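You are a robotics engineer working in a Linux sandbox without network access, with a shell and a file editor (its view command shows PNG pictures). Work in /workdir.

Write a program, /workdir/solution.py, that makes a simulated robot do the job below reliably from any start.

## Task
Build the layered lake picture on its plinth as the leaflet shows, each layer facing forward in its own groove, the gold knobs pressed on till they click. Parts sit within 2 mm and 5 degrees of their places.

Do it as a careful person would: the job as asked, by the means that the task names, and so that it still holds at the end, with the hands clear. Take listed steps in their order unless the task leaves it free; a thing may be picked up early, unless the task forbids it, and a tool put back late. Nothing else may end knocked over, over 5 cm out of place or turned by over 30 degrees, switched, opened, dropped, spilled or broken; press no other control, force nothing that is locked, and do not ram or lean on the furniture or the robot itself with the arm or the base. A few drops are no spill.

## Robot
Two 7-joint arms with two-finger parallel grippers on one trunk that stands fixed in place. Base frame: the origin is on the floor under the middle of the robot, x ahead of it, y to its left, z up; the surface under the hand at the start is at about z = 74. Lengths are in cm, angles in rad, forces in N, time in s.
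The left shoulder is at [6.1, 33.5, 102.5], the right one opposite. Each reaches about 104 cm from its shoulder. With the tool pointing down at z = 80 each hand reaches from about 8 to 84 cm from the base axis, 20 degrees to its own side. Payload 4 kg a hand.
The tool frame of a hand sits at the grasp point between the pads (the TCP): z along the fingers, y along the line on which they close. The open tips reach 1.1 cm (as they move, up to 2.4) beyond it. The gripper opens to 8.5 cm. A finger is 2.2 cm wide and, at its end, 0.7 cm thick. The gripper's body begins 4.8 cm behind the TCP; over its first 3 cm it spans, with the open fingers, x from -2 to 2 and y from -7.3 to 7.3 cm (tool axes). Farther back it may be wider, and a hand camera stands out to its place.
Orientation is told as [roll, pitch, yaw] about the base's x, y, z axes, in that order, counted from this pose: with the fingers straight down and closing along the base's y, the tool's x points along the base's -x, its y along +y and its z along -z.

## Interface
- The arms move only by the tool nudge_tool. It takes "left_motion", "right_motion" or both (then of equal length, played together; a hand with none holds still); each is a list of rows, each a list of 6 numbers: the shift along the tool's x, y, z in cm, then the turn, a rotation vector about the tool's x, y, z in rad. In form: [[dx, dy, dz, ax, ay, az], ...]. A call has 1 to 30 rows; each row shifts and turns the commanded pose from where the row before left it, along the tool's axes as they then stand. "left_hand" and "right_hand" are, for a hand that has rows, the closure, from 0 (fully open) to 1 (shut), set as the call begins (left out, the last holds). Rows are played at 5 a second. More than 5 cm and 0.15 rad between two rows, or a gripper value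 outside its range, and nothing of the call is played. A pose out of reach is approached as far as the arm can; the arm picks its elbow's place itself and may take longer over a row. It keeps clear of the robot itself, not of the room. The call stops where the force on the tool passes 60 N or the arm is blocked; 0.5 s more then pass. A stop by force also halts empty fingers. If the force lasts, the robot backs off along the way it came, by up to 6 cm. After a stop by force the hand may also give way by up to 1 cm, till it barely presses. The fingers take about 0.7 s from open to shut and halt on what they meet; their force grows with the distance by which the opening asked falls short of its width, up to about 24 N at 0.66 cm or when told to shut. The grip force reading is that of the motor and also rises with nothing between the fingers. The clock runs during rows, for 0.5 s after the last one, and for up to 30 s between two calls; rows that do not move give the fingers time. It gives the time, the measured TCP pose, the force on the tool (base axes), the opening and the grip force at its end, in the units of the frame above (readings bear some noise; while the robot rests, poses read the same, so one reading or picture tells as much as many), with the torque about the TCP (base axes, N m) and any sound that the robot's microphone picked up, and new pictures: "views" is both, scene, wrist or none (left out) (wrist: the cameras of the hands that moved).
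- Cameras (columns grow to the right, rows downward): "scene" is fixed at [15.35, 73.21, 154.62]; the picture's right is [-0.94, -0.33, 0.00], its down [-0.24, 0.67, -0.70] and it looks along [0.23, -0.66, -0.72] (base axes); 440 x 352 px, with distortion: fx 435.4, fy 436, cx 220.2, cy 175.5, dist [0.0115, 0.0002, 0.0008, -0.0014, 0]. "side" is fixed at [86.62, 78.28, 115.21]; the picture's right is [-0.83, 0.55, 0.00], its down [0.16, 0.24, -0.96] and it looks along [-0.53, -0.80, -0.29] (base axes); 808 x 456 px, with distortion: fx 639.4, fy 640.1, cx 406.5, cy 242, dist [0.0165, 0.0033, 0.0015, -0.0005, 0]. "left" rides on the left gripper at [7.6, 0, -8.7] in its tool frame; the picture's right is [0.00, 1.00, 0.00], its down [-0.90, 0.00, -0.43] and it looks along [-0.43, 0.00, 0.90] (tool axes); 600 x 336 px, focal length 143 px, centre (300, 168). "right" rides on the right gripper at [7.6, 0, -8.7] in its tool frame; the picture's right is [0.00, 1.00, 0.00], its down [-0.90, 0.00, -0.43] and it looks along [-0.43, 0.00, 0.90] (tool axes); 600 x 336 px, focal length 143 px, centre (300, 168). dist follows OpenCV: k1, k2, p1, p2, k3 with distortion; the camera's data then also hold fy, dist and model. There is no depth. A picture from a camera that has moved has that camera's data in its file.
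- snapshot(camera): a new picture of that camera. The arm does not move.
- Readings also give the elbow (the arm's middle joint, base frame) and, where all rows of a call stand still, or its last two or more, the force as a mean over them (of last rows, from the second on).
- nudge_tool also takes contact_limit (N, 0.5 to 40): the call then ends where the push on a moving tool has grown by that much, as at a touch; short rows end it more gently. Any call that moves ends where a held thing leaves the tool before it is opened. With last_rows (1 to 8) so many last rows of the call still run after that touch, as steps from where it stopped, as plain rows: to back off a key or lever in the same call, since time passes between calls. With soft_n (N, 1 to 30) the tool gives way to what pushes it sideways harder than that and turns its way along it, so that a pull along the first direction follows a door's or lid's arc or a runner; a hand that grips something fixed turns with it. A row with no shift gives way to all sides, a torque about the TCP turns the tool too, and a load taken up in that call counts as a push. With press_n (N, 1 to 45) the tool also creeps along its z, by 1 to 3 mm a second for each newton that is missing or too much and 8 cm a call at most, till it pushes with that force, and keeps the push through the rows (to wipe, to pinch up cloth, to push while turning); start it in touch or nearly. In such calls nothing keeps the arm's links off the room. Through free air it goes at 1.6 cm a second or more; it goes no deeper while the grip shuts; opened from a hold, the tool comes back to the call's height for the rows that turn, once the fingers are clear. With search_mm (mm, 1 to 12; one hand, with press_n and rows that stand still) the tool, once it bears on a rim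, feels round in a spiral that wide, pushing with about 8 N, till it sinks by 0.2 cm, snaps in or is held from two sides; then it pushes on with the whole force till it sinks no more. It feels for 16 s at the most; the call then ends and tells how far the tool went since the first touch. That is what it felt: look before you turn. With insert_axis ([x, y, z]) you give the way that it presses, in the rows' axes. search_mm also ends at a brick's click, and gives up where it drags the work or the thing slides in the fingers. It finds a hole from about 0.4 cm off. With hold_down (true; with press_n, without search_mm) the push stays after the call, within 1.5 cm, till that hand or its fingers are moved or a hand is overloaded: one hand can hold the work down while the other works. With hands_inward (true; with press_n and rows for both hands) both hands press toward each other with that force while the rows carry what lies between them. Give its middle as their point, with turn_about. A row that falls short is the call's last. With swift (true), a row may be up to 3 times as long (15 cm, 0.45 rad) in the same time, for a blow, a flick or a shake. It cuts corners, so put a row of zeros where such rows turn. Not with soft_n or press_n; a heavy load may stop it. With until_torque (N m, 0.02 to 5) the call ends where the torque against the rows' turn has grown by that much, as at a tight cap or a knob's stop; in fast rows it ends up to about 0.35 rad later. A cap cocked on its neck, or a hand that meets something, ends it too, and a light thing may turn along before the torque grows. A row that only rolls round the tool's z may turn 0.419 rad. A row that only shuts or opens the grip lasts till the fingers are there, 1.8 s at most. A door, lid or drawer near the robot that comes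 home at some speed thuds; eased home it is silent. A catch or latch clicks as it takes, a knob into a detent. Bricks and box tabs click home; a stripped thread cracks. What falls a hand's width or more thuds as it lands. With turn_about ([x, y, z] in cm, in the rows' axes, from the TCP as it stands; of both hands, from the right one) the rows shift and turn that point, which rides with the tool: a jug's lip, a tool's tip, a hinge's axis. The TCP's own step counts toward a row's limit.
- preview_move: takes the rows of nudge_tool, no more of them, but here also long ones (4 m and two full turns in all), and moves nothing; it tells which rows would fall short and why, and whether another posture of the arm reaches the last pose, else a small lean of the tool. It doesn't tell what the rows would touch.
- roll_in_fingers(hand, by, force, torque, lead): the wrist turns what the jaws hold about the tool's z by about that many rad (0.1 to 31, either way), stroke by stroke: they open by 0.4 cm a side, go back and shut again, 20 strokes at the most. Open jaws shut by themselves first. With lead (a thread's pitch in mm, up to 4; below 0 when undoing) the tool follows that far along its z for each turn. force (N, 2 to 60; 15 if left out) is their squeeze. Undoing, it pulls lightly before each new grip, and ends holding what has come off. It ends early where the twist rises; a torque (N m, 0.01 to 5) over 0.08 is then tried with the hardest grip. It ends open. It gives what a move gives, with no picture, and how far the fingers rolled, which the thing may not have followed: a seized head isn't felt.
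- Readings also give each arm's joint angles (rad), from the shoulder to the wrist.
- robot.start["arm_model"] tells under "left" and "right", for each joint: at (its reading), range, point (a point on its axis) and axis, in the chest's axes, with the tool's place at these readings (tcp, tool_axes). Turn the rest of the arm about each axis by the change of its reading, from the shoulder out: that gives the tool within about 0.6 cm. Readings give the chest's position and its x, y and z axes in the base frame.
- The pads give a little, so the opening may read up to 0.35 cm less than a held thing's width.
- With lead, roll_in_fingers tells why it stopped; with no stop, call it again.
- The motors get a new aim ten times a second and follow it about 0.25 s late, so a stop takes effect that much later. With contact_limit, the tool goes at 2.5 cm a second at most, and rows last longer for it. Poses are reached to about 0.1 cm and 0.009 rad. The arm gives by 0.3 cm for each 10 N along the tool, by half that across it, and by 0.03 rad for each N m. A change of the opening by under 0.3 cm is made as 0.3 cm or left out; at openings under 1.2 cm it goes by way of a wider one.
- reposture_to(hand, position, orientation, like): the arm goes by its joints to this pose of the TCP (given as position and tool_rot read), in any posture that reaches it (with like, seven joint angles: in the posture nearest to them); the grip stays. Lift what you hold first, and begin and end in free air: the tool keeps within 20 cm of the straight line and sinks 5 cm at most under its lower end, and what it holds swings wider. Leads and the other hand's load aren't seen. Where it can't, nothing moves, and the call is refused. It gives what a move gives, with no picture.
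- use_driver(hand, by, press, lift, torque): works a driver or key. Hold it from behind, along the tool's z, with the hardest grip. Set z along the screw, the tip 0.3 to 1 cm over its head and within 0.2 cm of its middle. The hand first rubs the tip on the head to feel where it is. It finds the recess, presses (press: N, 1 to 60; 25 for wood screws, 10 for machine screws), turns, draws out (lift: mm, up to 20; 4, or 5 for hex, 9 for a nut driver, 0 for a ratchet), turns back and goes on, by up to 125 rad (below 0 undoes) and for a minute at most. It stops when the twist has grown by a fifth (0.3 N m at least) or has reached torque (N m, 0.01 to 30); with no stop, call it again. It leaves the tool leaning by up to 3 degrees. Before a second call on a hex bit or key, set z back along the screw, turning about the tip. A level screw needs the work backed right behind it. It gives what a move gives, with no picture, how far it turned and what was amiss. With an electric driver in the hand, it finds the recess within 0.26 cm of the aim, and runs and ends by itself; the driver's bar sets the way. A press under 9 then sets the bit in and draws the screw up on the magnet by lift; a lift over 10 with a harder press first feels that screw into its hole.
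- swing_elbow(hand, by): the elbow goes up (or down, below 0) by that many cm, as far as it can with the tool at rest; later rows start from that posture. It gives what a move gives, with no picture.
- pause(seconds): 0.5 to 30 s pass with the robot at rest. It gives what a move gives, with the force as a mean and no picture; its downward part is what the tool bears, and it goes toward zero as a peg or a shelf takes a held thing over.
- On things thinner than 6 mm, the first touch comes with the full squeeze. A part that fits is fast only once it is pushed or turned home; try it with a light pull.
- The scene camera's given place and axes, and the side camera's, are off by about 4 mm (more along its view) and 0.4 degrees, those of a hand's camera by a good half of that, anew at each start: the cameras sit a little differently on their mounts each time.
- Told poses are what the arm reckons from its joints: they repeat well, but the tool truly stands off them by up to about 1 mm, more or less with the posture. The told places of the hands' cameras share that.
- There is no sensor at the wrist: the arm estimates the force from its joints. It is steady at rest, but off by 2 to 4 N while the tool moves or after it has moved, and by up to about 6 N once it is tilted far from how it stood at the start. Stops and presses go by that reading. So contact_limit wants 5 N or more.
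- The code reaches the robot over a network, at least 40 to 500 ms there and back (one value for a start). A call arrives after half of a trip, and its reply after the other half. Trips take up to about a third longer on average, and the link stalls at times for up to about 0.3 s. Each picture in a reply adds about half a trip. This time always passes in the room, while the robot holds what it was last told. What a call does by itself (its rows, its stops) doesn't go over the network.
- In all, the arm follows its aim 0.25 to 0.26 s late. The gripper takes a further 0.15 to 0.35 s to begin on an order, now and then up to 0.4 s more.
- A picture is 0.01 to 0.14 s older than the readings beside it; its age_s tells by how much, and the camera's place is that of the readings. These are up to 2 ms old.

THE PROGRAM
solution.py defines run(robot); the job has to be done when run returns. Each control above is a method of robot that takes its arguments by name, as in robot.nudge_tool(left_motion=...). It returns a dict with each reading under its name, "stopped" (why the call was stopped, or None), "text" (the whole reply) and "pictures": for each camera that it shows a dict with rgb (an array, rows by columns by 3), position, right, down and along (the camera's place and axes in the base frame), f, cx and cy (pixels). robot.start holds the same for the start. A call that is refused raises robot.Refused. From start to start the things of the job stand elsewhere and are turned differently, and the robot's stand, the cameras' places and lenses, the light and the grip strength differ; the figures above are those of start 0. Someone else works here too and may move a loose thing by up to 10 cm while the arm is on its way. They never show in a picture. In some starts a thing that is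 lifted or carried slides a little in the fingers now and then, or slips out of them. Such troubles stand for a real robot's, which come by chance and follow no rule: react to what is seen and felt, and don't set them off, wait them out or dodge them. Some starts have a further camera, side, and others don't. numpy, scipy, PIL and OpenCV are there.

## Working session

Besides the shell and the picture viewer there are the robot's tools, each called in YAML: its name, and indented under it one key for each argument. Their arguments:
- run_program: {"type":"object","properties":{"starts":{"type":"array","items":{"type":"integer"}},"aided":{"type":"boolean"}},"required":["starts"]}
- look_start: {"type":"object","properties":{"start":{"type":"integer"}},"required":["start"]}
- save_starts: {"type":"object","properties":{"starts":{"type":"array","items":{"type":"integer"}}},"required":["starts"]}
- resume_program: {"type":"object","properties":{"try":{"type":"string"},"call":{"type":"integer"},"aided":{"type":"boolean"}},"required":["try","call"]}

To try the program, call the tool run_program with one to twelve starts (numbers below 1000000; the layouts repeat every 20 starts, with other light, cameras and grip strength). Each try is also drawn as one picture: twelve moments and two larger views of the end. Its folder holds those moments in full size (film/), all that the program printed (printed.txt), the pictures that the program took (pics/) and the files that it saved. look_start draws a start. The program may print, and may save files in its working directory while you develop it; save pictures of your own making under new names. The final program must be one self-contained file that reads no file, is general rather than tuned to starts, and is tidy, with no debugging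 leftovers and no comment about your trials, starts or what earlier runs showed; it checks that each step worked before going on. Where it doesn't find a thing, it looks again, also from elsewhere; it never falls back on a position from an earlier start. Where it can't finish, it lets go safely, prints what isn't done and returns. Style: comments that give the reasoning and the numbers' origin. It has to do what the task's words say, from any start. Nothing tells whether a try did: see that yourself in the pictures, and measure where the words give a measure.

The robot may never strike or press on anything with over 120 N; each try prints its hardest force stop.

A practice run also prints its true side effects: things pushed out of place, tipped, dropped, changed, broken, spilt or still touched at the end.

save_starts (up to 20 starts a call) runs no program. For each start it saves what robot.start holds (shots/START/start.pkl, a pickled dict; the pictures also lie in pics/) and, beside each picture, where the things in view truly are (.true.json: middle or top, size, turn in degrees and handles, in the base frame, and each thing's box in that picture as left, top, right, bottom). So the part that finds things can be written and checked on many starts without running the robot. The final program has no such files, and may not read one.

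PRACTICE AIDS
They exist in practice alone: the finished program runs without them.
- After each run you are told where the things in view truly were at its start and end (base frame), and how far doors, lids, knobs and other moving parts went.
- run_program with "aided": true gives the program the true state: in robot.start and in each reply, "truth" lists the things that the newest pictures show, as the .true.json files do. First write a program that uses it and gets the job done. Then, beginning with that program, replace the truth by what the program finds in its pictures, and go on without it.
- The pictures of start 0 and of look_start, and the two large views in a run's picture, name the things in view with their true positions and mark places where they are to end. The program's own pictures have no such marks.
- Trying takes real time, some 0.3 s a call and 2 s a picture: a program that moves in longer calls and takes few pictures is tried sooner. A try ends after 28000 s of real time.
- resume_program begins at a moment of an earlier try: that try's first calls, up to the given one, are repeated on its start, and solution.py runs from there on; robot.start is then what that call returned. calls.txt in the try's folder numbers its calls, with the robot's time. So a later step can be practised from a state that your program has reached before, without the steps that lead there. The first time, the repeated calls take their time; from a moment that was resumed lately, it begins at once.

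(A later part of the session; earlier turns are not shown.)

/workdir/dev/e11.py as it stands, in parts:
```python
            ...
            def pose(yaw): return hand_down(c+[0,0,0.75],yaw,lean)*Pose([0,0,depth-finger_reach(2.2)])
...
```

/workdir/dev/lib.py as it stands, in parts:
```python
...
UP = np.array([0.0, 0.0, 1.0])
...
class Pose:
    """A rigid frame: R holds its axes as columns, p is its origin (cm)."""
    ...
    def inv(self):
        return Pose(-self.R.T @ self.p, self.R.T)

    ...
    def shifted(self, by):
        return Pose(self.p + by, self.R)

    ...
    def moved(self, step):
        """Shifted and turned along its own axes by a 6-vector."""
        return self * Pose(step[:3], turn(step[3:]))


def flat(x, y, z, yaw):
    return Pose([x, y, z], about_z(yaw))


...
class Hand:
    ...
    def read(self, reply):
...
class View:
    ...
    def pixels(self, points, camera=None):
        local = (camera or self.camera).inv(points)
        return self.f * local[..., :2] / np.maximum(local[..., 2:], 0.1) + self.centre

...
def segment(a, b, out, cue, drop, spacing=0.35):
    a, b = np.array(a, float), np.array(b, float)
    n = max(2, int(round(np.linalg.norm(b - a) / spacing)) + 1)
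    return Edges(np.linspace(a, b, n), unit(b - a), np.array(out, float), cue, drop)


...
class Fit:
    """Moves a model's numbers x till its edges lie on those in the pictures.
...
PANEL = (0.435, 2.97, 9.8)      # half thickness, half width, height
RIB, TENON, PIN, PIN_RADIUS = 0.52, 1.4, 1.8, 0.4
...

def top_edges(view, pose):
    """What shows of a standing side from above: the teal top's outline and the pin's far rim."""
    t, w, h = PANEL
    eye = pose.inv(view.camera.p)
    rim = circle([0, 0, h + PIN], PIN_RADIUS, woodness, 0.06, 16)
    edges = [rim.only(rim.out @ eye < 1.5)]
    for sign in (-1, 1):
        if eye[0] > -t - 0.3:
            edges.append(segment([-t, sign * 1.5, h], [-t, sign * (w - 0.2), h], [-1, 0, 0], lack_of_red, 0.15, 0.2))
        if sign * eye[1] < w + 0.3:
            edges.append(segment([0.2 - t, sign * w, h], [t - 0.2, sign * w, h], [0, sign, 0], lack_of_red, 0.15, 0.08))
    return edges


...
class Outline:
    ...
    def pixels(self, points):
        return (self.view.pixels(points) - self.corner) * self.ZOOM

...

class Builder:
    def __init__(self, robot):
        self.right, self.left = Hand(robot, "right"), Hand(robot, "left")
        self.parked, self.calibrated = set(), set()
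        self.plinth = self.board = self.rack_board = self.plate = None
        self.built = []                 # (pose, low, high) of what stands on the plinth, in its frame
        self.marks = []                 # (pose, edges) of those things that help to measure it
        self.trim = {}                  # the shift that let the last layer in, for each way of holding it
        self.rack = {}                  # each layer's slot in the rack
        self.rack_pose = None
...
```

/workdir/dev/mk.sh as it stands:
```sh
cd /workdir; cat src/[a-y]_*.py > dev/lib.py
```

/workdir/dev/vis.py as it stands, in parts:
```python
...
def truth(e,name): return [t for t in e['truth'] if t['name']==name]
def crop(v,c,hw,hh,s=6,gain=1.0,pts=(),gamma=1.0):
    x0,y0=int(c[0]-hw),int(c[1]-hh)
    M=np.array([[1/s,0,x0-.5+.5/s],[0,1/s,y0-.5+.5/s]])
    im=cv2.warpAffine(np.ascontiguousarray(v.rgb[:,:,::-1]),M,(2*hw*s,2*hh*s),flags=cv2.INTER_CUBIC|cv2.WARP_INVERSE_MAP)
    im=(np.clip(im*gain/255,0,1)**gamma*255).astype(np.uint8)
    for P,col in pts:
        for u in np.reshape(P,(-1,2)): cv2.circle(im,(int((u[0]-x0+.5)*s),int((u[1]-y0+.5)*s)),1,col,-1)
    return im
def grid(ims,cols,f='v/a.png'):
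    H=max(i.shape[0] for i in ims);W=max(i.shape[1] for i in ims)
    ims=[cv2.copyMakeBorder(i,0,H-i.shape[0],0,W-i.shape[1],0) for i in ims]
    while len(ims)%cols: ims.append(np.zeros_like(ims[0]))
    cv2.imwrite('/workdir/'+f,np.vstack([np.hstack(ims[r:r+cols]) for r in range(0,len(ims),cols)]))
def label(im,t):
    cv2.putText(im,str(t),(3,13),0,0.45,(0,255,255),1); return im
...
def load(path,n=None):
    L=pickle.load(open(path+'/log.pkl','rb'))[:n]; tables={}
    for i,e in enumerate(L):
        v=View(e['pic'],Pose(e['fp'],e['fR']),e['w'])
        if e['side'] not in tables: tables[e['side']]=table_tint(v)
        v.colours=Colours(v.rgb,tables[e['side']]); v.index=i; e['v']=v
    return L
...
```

```bash
cd /workdir && python3 - <<'E'
def sub(path, old, new, cnt=1):
    s=open(path).read()
    assert s.count(old)>=1, (path, old[:60])
    open(path,'w').write(s.replace(old,new) if cnt==0 else s.replace(old,new,cnt))
def between(path, a, b, new):
    s=open(path).read(); i=s.index(a); j=s.index(b,i)
    open(path,'w').write(s[:i]+new+s[j:])
open('/workdir/dev/ed.py','w').write('''def sub(path, old, new):
    path='/workdir/src/'+path+'.py'; s=open(path).read()
    assert s.count(old)==1, (path, s.count(old), old[:60])
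    open(path,'w').write(s.replace(old,new))
def between(path, a, b, new):
    path='/workdir/src/'+path+'.py'; s=open(path).read(); i=s.index(a); j=s.index(b,i) if b else len(s)
    open(path,'w').write(s[:i]+new+s[j:])
''')
E
python3 - <<'E'
exec(open('/workdir/dev/ed.py').read())
sub('d_models','''def top_edges(view, pose):''','''def side_foot(view, pose):
    """Of a side in the hand, the lower edge under the camera ends the outline."""
    t, w, _ = PANEL
    eye = pose.inv(view.camera.p)
    if abs(eye[1]) > w:
        y = np.copysign(w, eye[1])
        return [segment([0.2 - t, y, 0], [t - 0.2, y, 0], -UP, lack_of_red, 0.15, 0.1)]
    x, cue = (-t, lack_of_red) if eye[0] < 0 else (t + RIB, any_change)
    return [segment([x, 0.3 - w, 0], [x, w - 0.3, 0], -UP, cue, 0.15)]


def top_edges(view, pose):''')
sub('m_builder','''class Builder:
''','''def turned_in_pads(view, held, edges, height):
    """A part that slides may also turn, about its point at this height. Returns its pose in the tool's frame."""
    pivot = Pose(held([0, 0, height]))

    def turned(x):
        return pivot.moved([0, 0, 0, 0, x[0], 0]) * pivot.inv * held

    fit = Fit([view], lambda x: [(view.camera, view.tool * turned(x))], edges, [0], [0.1], (10, 4, 2))
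    note("  turned", view.index, "%.1f" % np.degrees(fit.x[0]), fit.count, fit.sought)
    # Under 0.03 rad the picture is no surer than the grip was.
    return turned(fit.x) if fit.share > 0.5 and abs(fit.x[0]) > 0.03 else held


class Builder:
''')
E
sh dev/mk.sh; cat > dev/t54.py <<'E'
exec(open('/workdir/dev/vis.py').read())
def note(*a): print(*a,end=' ')
for s in (200,201,203,204,205,207,208,209,211,212,214,216):
    L=load(f'runs/021_start{s}',50)
    for i in (7,13):
        e0,e=L[i],L[i+1]; v0,v=e0['v'],e['v']
        if not e0['tag'].startswith('take<'): continue
        t=min(truth(e0,'grooved frame side'),key=lambda t:np.linalg.norm(np.array(t['centre'])[:2]-v0.tool.p[:2]))
        P=flat(*t['centre'],np.radians(t['yaw']))*Pose([-RIB/2,0,-5.1]); held=v0.tool.inv*P
        t1=min(truth(e,'grooved frame side'),key=lambda t:np.linalg.norm(np.array(t['centre'])-v.tool([0,0,4.1])))
        d=v.tool.inv(t1['centre'])-v0.tool.inv(t['centre'])
        turned_in_pads(v,held.shifted([0,0,d[2]]),side_foot,PANEL[2]-1); print(s,'true',d,t1['tilt'])
    continue
E
python3 dev/t54.py
```

```text
  turned 8 0.2 6 6 200 true [ 0.07 -0.01 -0.01] 0
  turned 14 0.3 6 6 200 true [-0.04  0.08  2.57] 2
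  turned 8 0.6 4 6 201 true [-0.03  0.01  0.05] 0
  turned 14 -0.7 6 6 201 true [ 0.02  0.19 -0.06] 0
  turned 8 0.6 6 6 203 true [0.09 0.02 0.01] 0
  turned 14 0.8 6 6 203 true [ 0.07 -0.21  0.01] 0
  turned 8 -0.9 6 6 204 true [ 0.01  0.05 -0.03] 1
  turned 14 5.8 10 16 204 true [-0.11  0.17  0.03] 0
  turned 8 1.1 6 6 205 true [0.02 0.01 0.02] 0
  turned 14 -0.2 6 6 205 true [-0.29 -0.05  1.16] 5
  turned 8 0.2 6 6 207 true [-0.07  0.03 -0.03] 0
  turned 14 0.6 6 6 207 true [0.21 0.12 0.05] 0
  turned 8 0.6 6 6 208 true [ 0.04 -0.01  0.03] 0
  turned 14 0.4 6 6 208 true [ 0.25 -0.21  0.04] 0
  turned 8 -0.5 6 6 209 true [-0.06 -0.01  1.78] 1
  turned 14 -0.5 6 6 209 true [-0.13 -0.17  1.73] 1
  turned 8 0.4 6 6 211 true [0.16 0.02 0.03] 0
  turned 14 0.5 6 6 211 true [ 0.05 -0.13 -0.04] 0
  turned 8 0.4 6 6 212 true [-0.21  0.05 -0.01] 0
  turned 14 0.1 6 6 212 true [ 0.03  0.2  -0.01] 0
  turned 8 1.9 6 6 214 true [ 0.18 -0.07  0.01] 0
  turned 14 1.6 6 6 214 true [0.07 0.21 0.01] 0
  turned 8 0.4 3 6 216 true [ 0.03 -0.05 -0.04] 0
  turned 14 1.1 6 6 216 true [ 0.21 -0.01  0.53] 1
```

```bash
cd /workdir && cat > dev/t49.py <<'E'
exec(open('/workdir/dev/vis.py').read())
ims=[]
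for s,ii in ((209,(23,27,31,35,39,43,47)),(216,(23,27,31,35,39,43,47))):
    L=load(f'runs/021_start{s}',50)
    for i in ii:
        e=L[i]; v=e['v']; t=min(e['truth'],key=lambda t:np.linalg.norm(np.array(t['centre'])-v.tool([0,0,4.4])))
        h=v.tool*Pose([0,0,9.2],np.diag([1,-1,-1.]))
        P=v.pixels(h([[6.45,0.5,0],[6.45,0.5,9.6],[-6.45,0.5,9.6]]))
        ims.append(label(crop(v,(300,188),12,90,6,1.3,[(P,(0,0,255))],gamma=0.7),'%.1f %.1f'%tuple(v.tool.inv(t['centre'])[::2])))
grid(ims,14)
E
python3 dev/t49.py; python3 - <<'E'
import re,glob
import numpy as np
for f in sorted(glob.glob('/workdir/runs/0*/notes.txt')):
    for l in open(f):
        m=re.match(r'  ~true in hand (\d+) (.*) \[(.*)\] tilt (\d+)',l)
        if m and ('layer' in m[2] or 'mount' in m[2] or 'plate' in m[2]):
            x=np.array(m[3].split(),float); z0=4.4 if 'plate' not in m[2] else 0.9
            if np.abs(x).max()<9 and (abs(x[0])>0.3 or x[2]-z0>0.35 or int(m[4])>1): print(f.split('/')[-2],l.strip()[13:])
E
```

```text
010_start10  22 sky layer [ 0.5  -0.21  6.06] tilt 0
010_start10  23 sky layer [0.41 0.04 6.06] tilt 0
010_start10  24 sky layer [ 1.09 -0.03  5.88] tilt 10
010_start10  25 sky layer [ 1.06 -0.02  5.83] tilt 9
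010_start13  22 sky layer [0.66 0.   6.1 ] tilt 0
010_start13  23 sky layer [0.65 0.04 6.11] tilt 0
010_start13  24 sky layer [0.74 0.01 6.03] tilt 1
010_start13  25 sky layer [ 0.73 -0.04  6.04] tilt 1
010_start15  25 sky layer [0.05 0.01 6.02] tilt 0
010_start15  26 sky layer [-0.01  0.06  6.04] tilt 0
010_start18  22 sky layer [ 0.99 -0.02  6.12] tilt 0
010_start18  23 sky layer [0.91 0.08 6.09] tilt 0
010_start18  24 sky layer [1.07 0.02 6.12] tilt 3
010_start18  25 sky layer [1.09 0.09 6.01] tilt 3
010_start2  22 sky layer [0.11 0.1  6.03] tilt 0
010_start2  23 sky layer [-0.05  0.01  6.02] tilt 0
010_start2  26 mountain layer [ 0.48 -0.02  6.02] tilt 0
010_start2  27 mountain layer [0.7  0.05 5.98] tilt 0
010_start2  28 mountain layer [ 0.65 -0.    6.01] tilt 0
010_start2  29 mountain layer [ 0.73 -0.02  6.03] tilt 0
010_start6  22 sky layer [ 0.81 -0.17  6.13] tilt 1
010_start6  23 sky layer [0.78 0.12 6.1 ] tilt 0
010_start6  24 sky layer [0.85 0.13 6.1 ] tilt 1
010_start6  25 sky layer [0.86 0.04 6.12] tilt 1
011_start26  25 sky layer [0.14 0.1  6.12] tilt 0
011_start26  26 sky layer [0.09 0.01 6.08] tilt 0
011_start26  29 mountain layer [0.06 0.04 6.09] tilt 0
011_start26  30 mountain layer [-0.06  0.01  6.15] tilt 0
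011_start26  33 pines layer [0.05 0.02 6.04] tilt 0
011_start26  34 pines layer [-0.01 -0.02  6.08] tilt 0
011_start26  37 lake layer [0.01 0.1  6.04] tilt 0
011_start26  38 lake layer [-0.06 -0.04  6.02] tilt 0
011_start26  41 boat layer [0.1  0.07 6.09] tilt 0
011_start26  42 boat layer [-0.03 -0.02  6.07] tilt 0
011_start26  45 reeds layer [0.1  0.02 6.14] tilt 0
011_start26  46 reeds layer [-0.06 -0.01  6.19] tilt 0
011_start26  49 window mount [0.08 0.12 6.08] tilt 0
011_start26  50 window mount [-0.08 -0.01  6.04] tilt 0
011_start26  54 open top plate [0.14 0.08 1.23] tilt 2
011_start26  55 open top plate [0.2  0.07 1.2 ] tilt 2
011_start26  56 open top plate [0.17 0.   1.22] tilt 2
011_start26  57 open top plate [0.21 0.02 1.24] tilt 2
011_start26  58 open top plate [ 0.26 -0.02  1.27] tilt 2
011_start26  59 open top plate [0.27 0.04 1.27] tilt 2
011_start26  60 open top plate [ 0.27 -0.    1.25] tilt 2
011_start30  22 sky layer [-0.02 -0.08  6.17] tilt 0
011_start30  23 sky layer [-0.1  -0.    6.14] tilt 0
011_start30  26 mountain layer [-0.02 -0.11  6.06] tilt 0
011_start30  27 mountain layer [-0.08 -0.02  6.1 ] tilt 0
011_start30  30 pines layer [ 0.05 -0.11  6.08] tilt 0
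011_start30  31 pines layer [-0.1   0.05  6.05] tilt 0
011_start30  34 lake layer [ 0.02 -0.14  6.15] tilt 0
011_start30  35 lake layer [-0.04  0.01  6.11] tilt 0
011_start30  38 boat layer [ 0.01 -0.18  6.04] tilt 0
011_start30  39 boat layer [-0.07 -0.02  6.05] tilt 0
011_start30  42 reeds layer [-0.04 -0.16  6.04] tilt 0
011_start30  43 reeds layer [-0.22  0.02  6.06] tilt 0
011_start30  46 window mount [ 0.11 -0.02  6.  ] tilt 0
011_start30  47 window mount [-0.08 -0.02  5.96] tilt 0
011_start30  51 open top plate [-0.1  -0.03  1.24] tilt 2
011_start30  52 open top plate [ 0.25 -0.08  1.19] tilt 2
011_start30  53 open top plate [ 0.15 -0.09  1.23] tilt 2
011_start30  54 open top plate [ 0.11 -0.15  1.29] tilt 2
011_start30  55 open top plate [ 0.09 -0.14  1.28] tilt 2
011_start30  56 open top plate [ 0.09 -0.15  1.29] tilt 2
011_start30  57 open top plate [ 0.18 -0.11  1.31] tilt 2
011_start30  58 open top plate [0.19 0.08 1.3 ] tilt 2
011_start30  59 open top plate [0.   0.07 1.24] tilt 2
011_start30  60 open top plate [-0.05  0.04  1.28] tilt 1
011_start33  22 sky layer [-0.03  0.09  6.07] tilt 0
011_start33  23 sky layer [-0.04 -0.05  6.05] tilt 0
011_start33  26 mountain layer [-0.03  0.05  6.08] tilt 0
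011_start33  27 mountain layer [-0.12  0.03  6.04] tilt 0
011_start33  30 pines layer [-0.04  0.03  6.03] tilt 0
011_start35  22 sky layer [0.06 0.1  6.05] tilt 0
011_start35  23 sky layer [ 0.   -0.04  6.04] tilt 0
011_start35  26 mountain layer [-0.08  0.09  6.09] tilt 0
011_start35  27 mountain layer [-0.11  0.01  6.1 ] tilt 0
011_start35  30 pines layer [ 0.02 -0.12  6.07] tilt 0
011_start35  31 pines layer [0.1  0.04 6.01] tilt 0
011_start35  34 lake layer [1.54 0.11 5.69] tilt 0
011_start35  35 lake layer [ 1.48 -0.08  5.81] tilt 0
011_start35  38 boat layer [ 0.05 -0.13  6.04] tilt 0
011_start35  39 boat layer [0.03 0.05 6.02] tilt 0
011_start35  42 reeds layer [-0.09  0.04  6.15] tilt 0
011_start35  43 reeds layer [-0.12 -0.05  6.14] tilt 0
011_start35  46 window mount [ 0.02 -0.2   6.26] tilt 1
011_start35  47 window mount [0.11 0.07 6.22] tilt 0
011_start35  51 open top plate [0.13 0.   1.34] tilt 1
011_start35  52 open top plate [0.13 0.01 1.39] tilt 1
011_start35  53 open top plate [0.12 0.13 1.39] tilt 1
011_start35  54 open top plate [0.18 0.09 1.39] tilt 1
011_start35  55 open top plate [0.11 0.1  1.31] tilt 1
011_start35  56 open top plate [0.14 0.07 1.34] tilt 1
011_start35  57 open top plate [0.15 0.11 1.4 ] tilt 1
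011_start37  22 sky layer [-0.09  0.05  6.06] tilt 0
011_start37  23 sky layer [-0.02  0.1   6.03] tilt 0
011_start37  26 mountain layer [0.07 0.03 6.13] tilt 0
011_start37  27 mountain layer [0.11 0.03 6.15] tilt 0
011_start37  28 mountain layer [0.06 0.04 6.09] tilt 0
011_start37  29 mountain layer [ 0.04 -0.01  6.1 ] tilt 0
011_start38  22 sky layer [-0.18 -0.06  6.17] tilt 0
011_start38  23 sky layer [ 0.09 -0.07  6.18] tilt 0
011_start38  26 mountain layer [-0.12 -0.09  6.12] tilt 0
011_start38  27 mountain layer [ 0.01 -0.13  6.08] tilt 0
011_start38  30 pines layer [-0.18 -0.08  6.03] tilt 0
011_start38  31 pines layer [ 0.05 -0.08  6.02] tilt 0
011_start38  34 lake layer [-0.07 -0.12  6.09] tilt 0
011_start38  35 lake layer [ 0.13 -0.14  6.07] tilt 0
011_start38  38 boat layer [-0.11 -0.03  6.13] tilt 0
011_start38  39 boat layer [ 0.12 -0.05  6.09] tilt 0
011_start38  42 reeds layer [ 0.06 -0.07  6.03] tilt 0
011_start38  43 reeds layer [ 0.25 -0.12  6.02] tilt 0
011_start38  46 window mount [-0.11 -0.06  6.06] tilt 0
011_start38  47 window mount [ 0.11 -0.09  6.06] tilt 0
011_start38  53 open top plate [-0.04  0.14  1.29] tilt 1
011_start38  56 open top plate [-0.07 -0.1   1.29] tilt 1
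012_start24  25 sky layer [-0.06 -0.01  4.98] tilt 0
012_start24  29 mountain layer [ 0.06 -0.03  5.  ] tilt 2
012_start24  33 pines layer [-0.03 -0.06  4.83] tilt 0
012_start24  41 boat layer [-0.09 -0.    5.09] tilt 0
012_start24  54 open top plate [ 0.02 -0.07  2.07] tilt 0
012_start24  55 open top plate [ 0.08 -0.06  2.11] tilt 0
012_start24  56 open top plate [ 0.02 -0.05  2.11] tilt 0
012_start33  25 sky layer [-0.02 -0.03  4.88] tilt 0
012_start33  29 mountain layer [-0.07 -0.02  6.07] tilt 0
012_start33  36 lake layer [1.17 0.05 4.82] tilt 0
012_start33  37 lake layer [ 1.13 -0.07  4.77] tilt 0
012_start33  54 open top plate [0.   0.03 1.5 ] tilt 0
012_start33  55 open top plate [0.01 0.01 1.44] tilt 1
012_start33  56 open top plate [-0.01 -0.02  1.39] tilt 0
012_start37  36 lake layer [1.22 0.03 4.82] tilt 0
012_start37  37 lake layer [1.27 0.02 4.8 ] tilt 0
012_start37  53 open top plate [-0.18  0.01  0.86] tilt 2
012_start37  54 open top plate [-0.11 -0.1   0.86] tilt 2
012_start37  55 open top plate [-0.06 -0.08  0.85] tilt 2
012_start55  36 lake layer [ 1.2  -0.05  4.81] tilt 0
012_start55  37 lake layer [ 1.28 -0.03  4.72] tilt 0
012_start55  56 open top plate [-0.21 -0.01  0.92] tilt 2
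012_start58  54 open top plate [-0.14 -0.04  0.96] tilt 2
015_start6  18 open top plate [-0.04 -0.06  1.03] tilt 2
015_start6  19 open top plate [ 0.02 -0.12  1.02] tilt 2
015_start6  20 open top plate [ 0.01 -0.1   0.98] tilt 2
015_start6  21 open top plate [-0.   -0.06  1.04] tilt 2
017_start10  31 pines layer [-0.32 -0.    4.36] tilt 0
017_start10  51 open top plate [-0.14 -0.03  0.98] tilt 2
017_start10  52 open top plate [-0.17 -0.04  0.96] tilt 2
017_start13  37 lake layer [1.18 0.08 4.82] tilt 0
017_start13  38 lake layer [1.15 0.06 4.85] tilt 0
017_start18  31 pines layer [0.03 0.06 5.16] tilt 0
017_start18  51 open top plate [-0.03 -0.14  0.98] tilt 2
017_start18  52 open top plate [-0.02 -0.13  0.91] tilt 2
017_start18  53 open top plate [-0.05 -0.17  0.97] tilt 2
017_start24  35 lake layer [-0.07 -0.08  6.12] tilt 0
017_start24  43 reeds layer [-0.05 -0.02  4.84] tilt 1
017_start24  51 open top plate [0.07 0.09 0.97] tilt 2
021_start200  50 lake layer [1.24 0.02 4.85] tilt 0
021_start200  51 lake layer [ 1.17 -0.05  4.85] tilt 0
021_start204  54 open top plate [-0.14  0.01  0.88] tilt 7
021_start205  34 lake layer [1.28 0.07 4.74] tilt 0
021_start205  35 lake layer [ 1.12 -0.04  4.78] tilt 0
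021_start205  52 open top plate [-0.13 -0.05  0.84] tilt 2
021_start205  59 open top plate [-0.13  0.05  0.94] tilt 2
021_start205  60 open top plate [-0.13 -0.11  0.87] tilt 2
021_start205  61 open top plate [-0.12  0.    0.86] tilt 2
021_start205  62 open top plate [-0.08 -0.04  0.93] tilt 2
021_start205  63 open top plate [-0.16 -0.02  0.9 ] tilt 2
021_start205  64 open top plate [-0.16 -0.01  0.9 ] tilt 2
021_start205  67 open top plate [-0.14  0.1   0.94] tilt 2
021_start205  68 open top plate [-0.11 -0.05  0.98] tilt 2
021_start205  69 open top plate [-0.16 -0.03  0.93] tilt 2
021_start205  70 open top plate [-0.2  -0.07  0.94] tilt 2
021_start205  86 open top plate [-0.14 -0.02  0.96] tilt 4
021_start205  87 open top plate [-0.13 -0.05  0.92] tilt 7
021_start205  88 open top plate [-0.13 -0.05  0.92] tilt 7
021_start207  51 open top plate [-0.06 -0.13  1.01] tilt 2
021_start207  52 open top plate [ 0.02 -0.08  0.97] tilt 2
021_start207  53 open top plate [-0.02 -0.08  1.02] tilt 2
021_start208  51 open top plate [-0.16  0.12  1.  ] tilt 2
021_start209  28 mountain layer [ 0.02 -0.13  5.04] tilt 1
021_start209  32 pines layer [-0.03 -0.19  5.07] tilt 0
021_start209  53 open top plate [-0.12  0.04  1.36] tilt 0
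021_start209  54 open top plate [-0.08  0.07  1.38] tilt 0
021_start209  55 open top plate [-0.06  0.01  1.37] tilt 0
021_start211  67 open top plate [-0.05  0.04  0.81] tilt 5
021_start212  47 window mount [ 0.08 -0.05  5.05] tilt 0
021_start212  51 open top plate [-0.02 -0.05  1.02] tilt 2
021_start212  52 open top plate [-0.01 -0.08  0.98] tilt 2
021_start212  53 open top plate [-0.02 -0.16  1.01] tilt 2
021_start214  51 open top plate [-0.16 -0.02  0.93] tilt 2
021_start214  52 open top plate [-0.11 -0.03  0.97] tilt 2
021_start216  51 open top plate [-0.03  0.01  1.  ] tilt 2
021_start216  52 open top plate [ 0.03 -0.06  0.92] tilt 2
021_start216  53 open top plate [ 0.04 -0.04  0.99] tilt 2
021_start216  54 open top plate [-0.   -0.03  0.93] tilt 2
021_start216  55 open top plate [ 0.05 -0.05  0.96] tilt 2
021_start216  56 open top plate [ 0.05 -0.05  0.96] tilt 2
```

View /workdir/v/a.png

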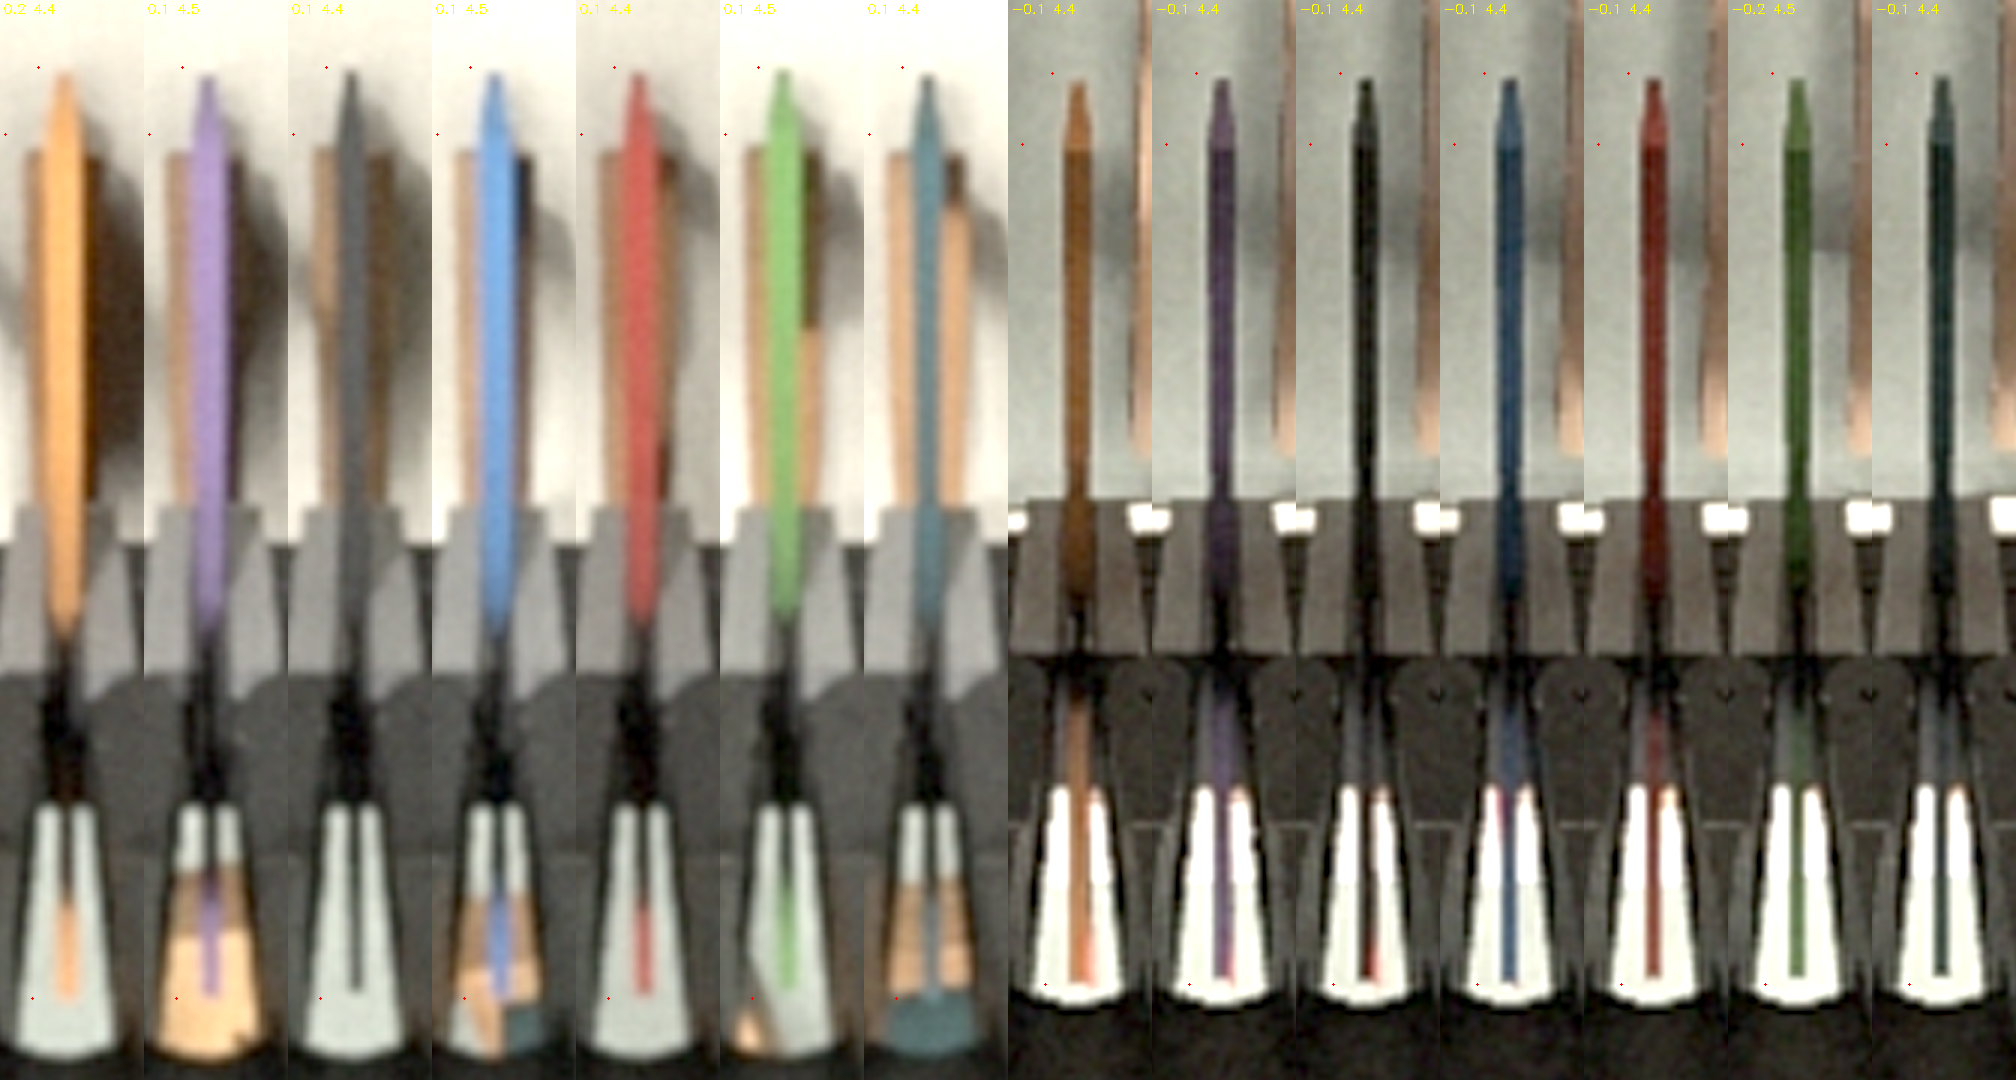

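```bash
cd /workdir && python3 - <<'E'
exec(open('/workdir/dev/ed.py').read())
between('d_models','def side_foot','def top_edges','''def held_side_edges(view, pose):
    """The edges that cross a side in the hand: its foot and its top, on the face under the camera."""
    t, w, h = PANEL
    eye = pose.inv(view.camera.p)
    if abs(eye[1]) > w:
        a, b = np.array([[0.2 - t, w, 0], [t - 0.2, w, 0]]) * [1, np.sign(eye[1]), 1]
    else:
        a, b = np.array([[-t, 1.0, 0], [-t, 1.6, 0]])
    edges = [segment(a, b, -UP, lack_of_red, 0.15, 0.1), segment(a + h * UP, b + h * UP, UP, any_change, 0.12, 0.1)]
    return edges if abs(eye[1]) > w or eye[0] < 0 else edges[1:]       # the ribs hide the inner face


''')
between('m_builder','def turned_in_pads','class Builder','''def slid_in_pads(view, held, edges, height, shift):
    """A part that slides may also turn, about its point at this height, and move across by about shift.

    Returns its pose in the tool's frame.
    """
    pivot = Pose(held([0, 0, height]))

    def slid(x):
        return pivot.moved([x[0], 0, 0, 0, x[1], 0]) * pivot.inv * held

    fit = Fit([view], lambda x: [(view.camera, view.tool * slid(x))], edges, [0, 0], [shift, 0.1], (14, 4, 2))
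    note("  slid", view.index, "%.2f %.1f" % (fit.x[0], np.degrees(fit.x[1])), fit.count, fit.sought)
    # Under 0.03 rad the picture is no surer than the grip was.
    return slid(fit.x * [1, abs(fit.x[1]) > 0.03]) if fit.share > 0.7 else held


''')
E
sh dev/mk.sh; sed -i 's/turned_in_pads(v,held.shifted(\[0,0,d\[2\]\]),side_foot,PANEL\[2\]-1)/slid_in_pads(v,held.shifted([0,0,d[2]]),held_side_edges,5.1,0.5)/' dev/t54.py; python3 dev/t54.py
```

```text
  slid 8 0.05 -0.4 12 12 200 true [ 0.07 -0.01 -0.01] 0
  slid 14 0.05 -0.0 12 12 200 true [-0.04  0.08  2.57] 2
  slid 8 0.04 0.6 10 12 201 true [-0.03  0.01  0.05] 0
  slid 14 -0.07 -0.4 8 12 201 true [ 0.02  0.19 -0.06] 0
  slid 8 0.09 -0.2 12 12 203 true [0.09 0.02 0.01] 0
  slid 14 0.10 0.0 12 12 203 true [ 0.07 -0.21  0.01] 0
  slid 8 -0.09 -0.4 12 12 204 true [ 0.01  0.05 -0.03] 1
  slid 14 0.05 -0.4 7 7 204 true [-0.11  0.17  0.03] 0
  slid 8 0.15 0.1 12 12 205 true [0.02 0.01 0.02] 0
  slid 14 -0.28 3.3 11 12 205 true [-0.29 -0.05  1.16] 5
  slid 8 0.04 -0.2 12 12 207 true [-0.07  0.03 -0.03] 0
  slid 14 0.05 0.4 12 12 207 true [0.21 0.12 0.05] 0
  slid 8 -0.21 3.9 12 12 208 true [ 0.04 -0.01  0.03] 0
  slid 14 -0.03 1.2 9 12 208 true [ 0.25 -0.21  0.04] 0
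  slid 8 -0.04 -0.4 12 12 209 true [-0.06 -0.01  1.78] 1
  slid 14 -0.03 -0.7 12 12 209 true [-0.13 -0.17  1.73] 1
  slid 8 0.07 -0.2 12 12 211 true [0.16 0.02 0.03] 0
  slid 14 0.09 -0.3 12 12 211 true [ 0.05 -0.13 -0.04] 0
  slid 8 0.02 0.5 12 12 212 true [-0.21  0.05 -0.01] 0
  slid 14 -0.02 0.4 12 12 212 true [ 0.03  0.2  -0.01] 0
  slid 8 0.26 0.1 12 12 214 true [ 0.18 -0.07  0.01] 0
  slid 14 0.21 0.2 11 12 214 true [0.07 0.21 0.01] 0
  slid 8 0.09 -0.4 9 12 216 true [ 0.03 -0.05 -0.04] 0
  slid 14 0.09 0.9 12 12 216 true [ 0.21 -0.01  0.53] 1
```

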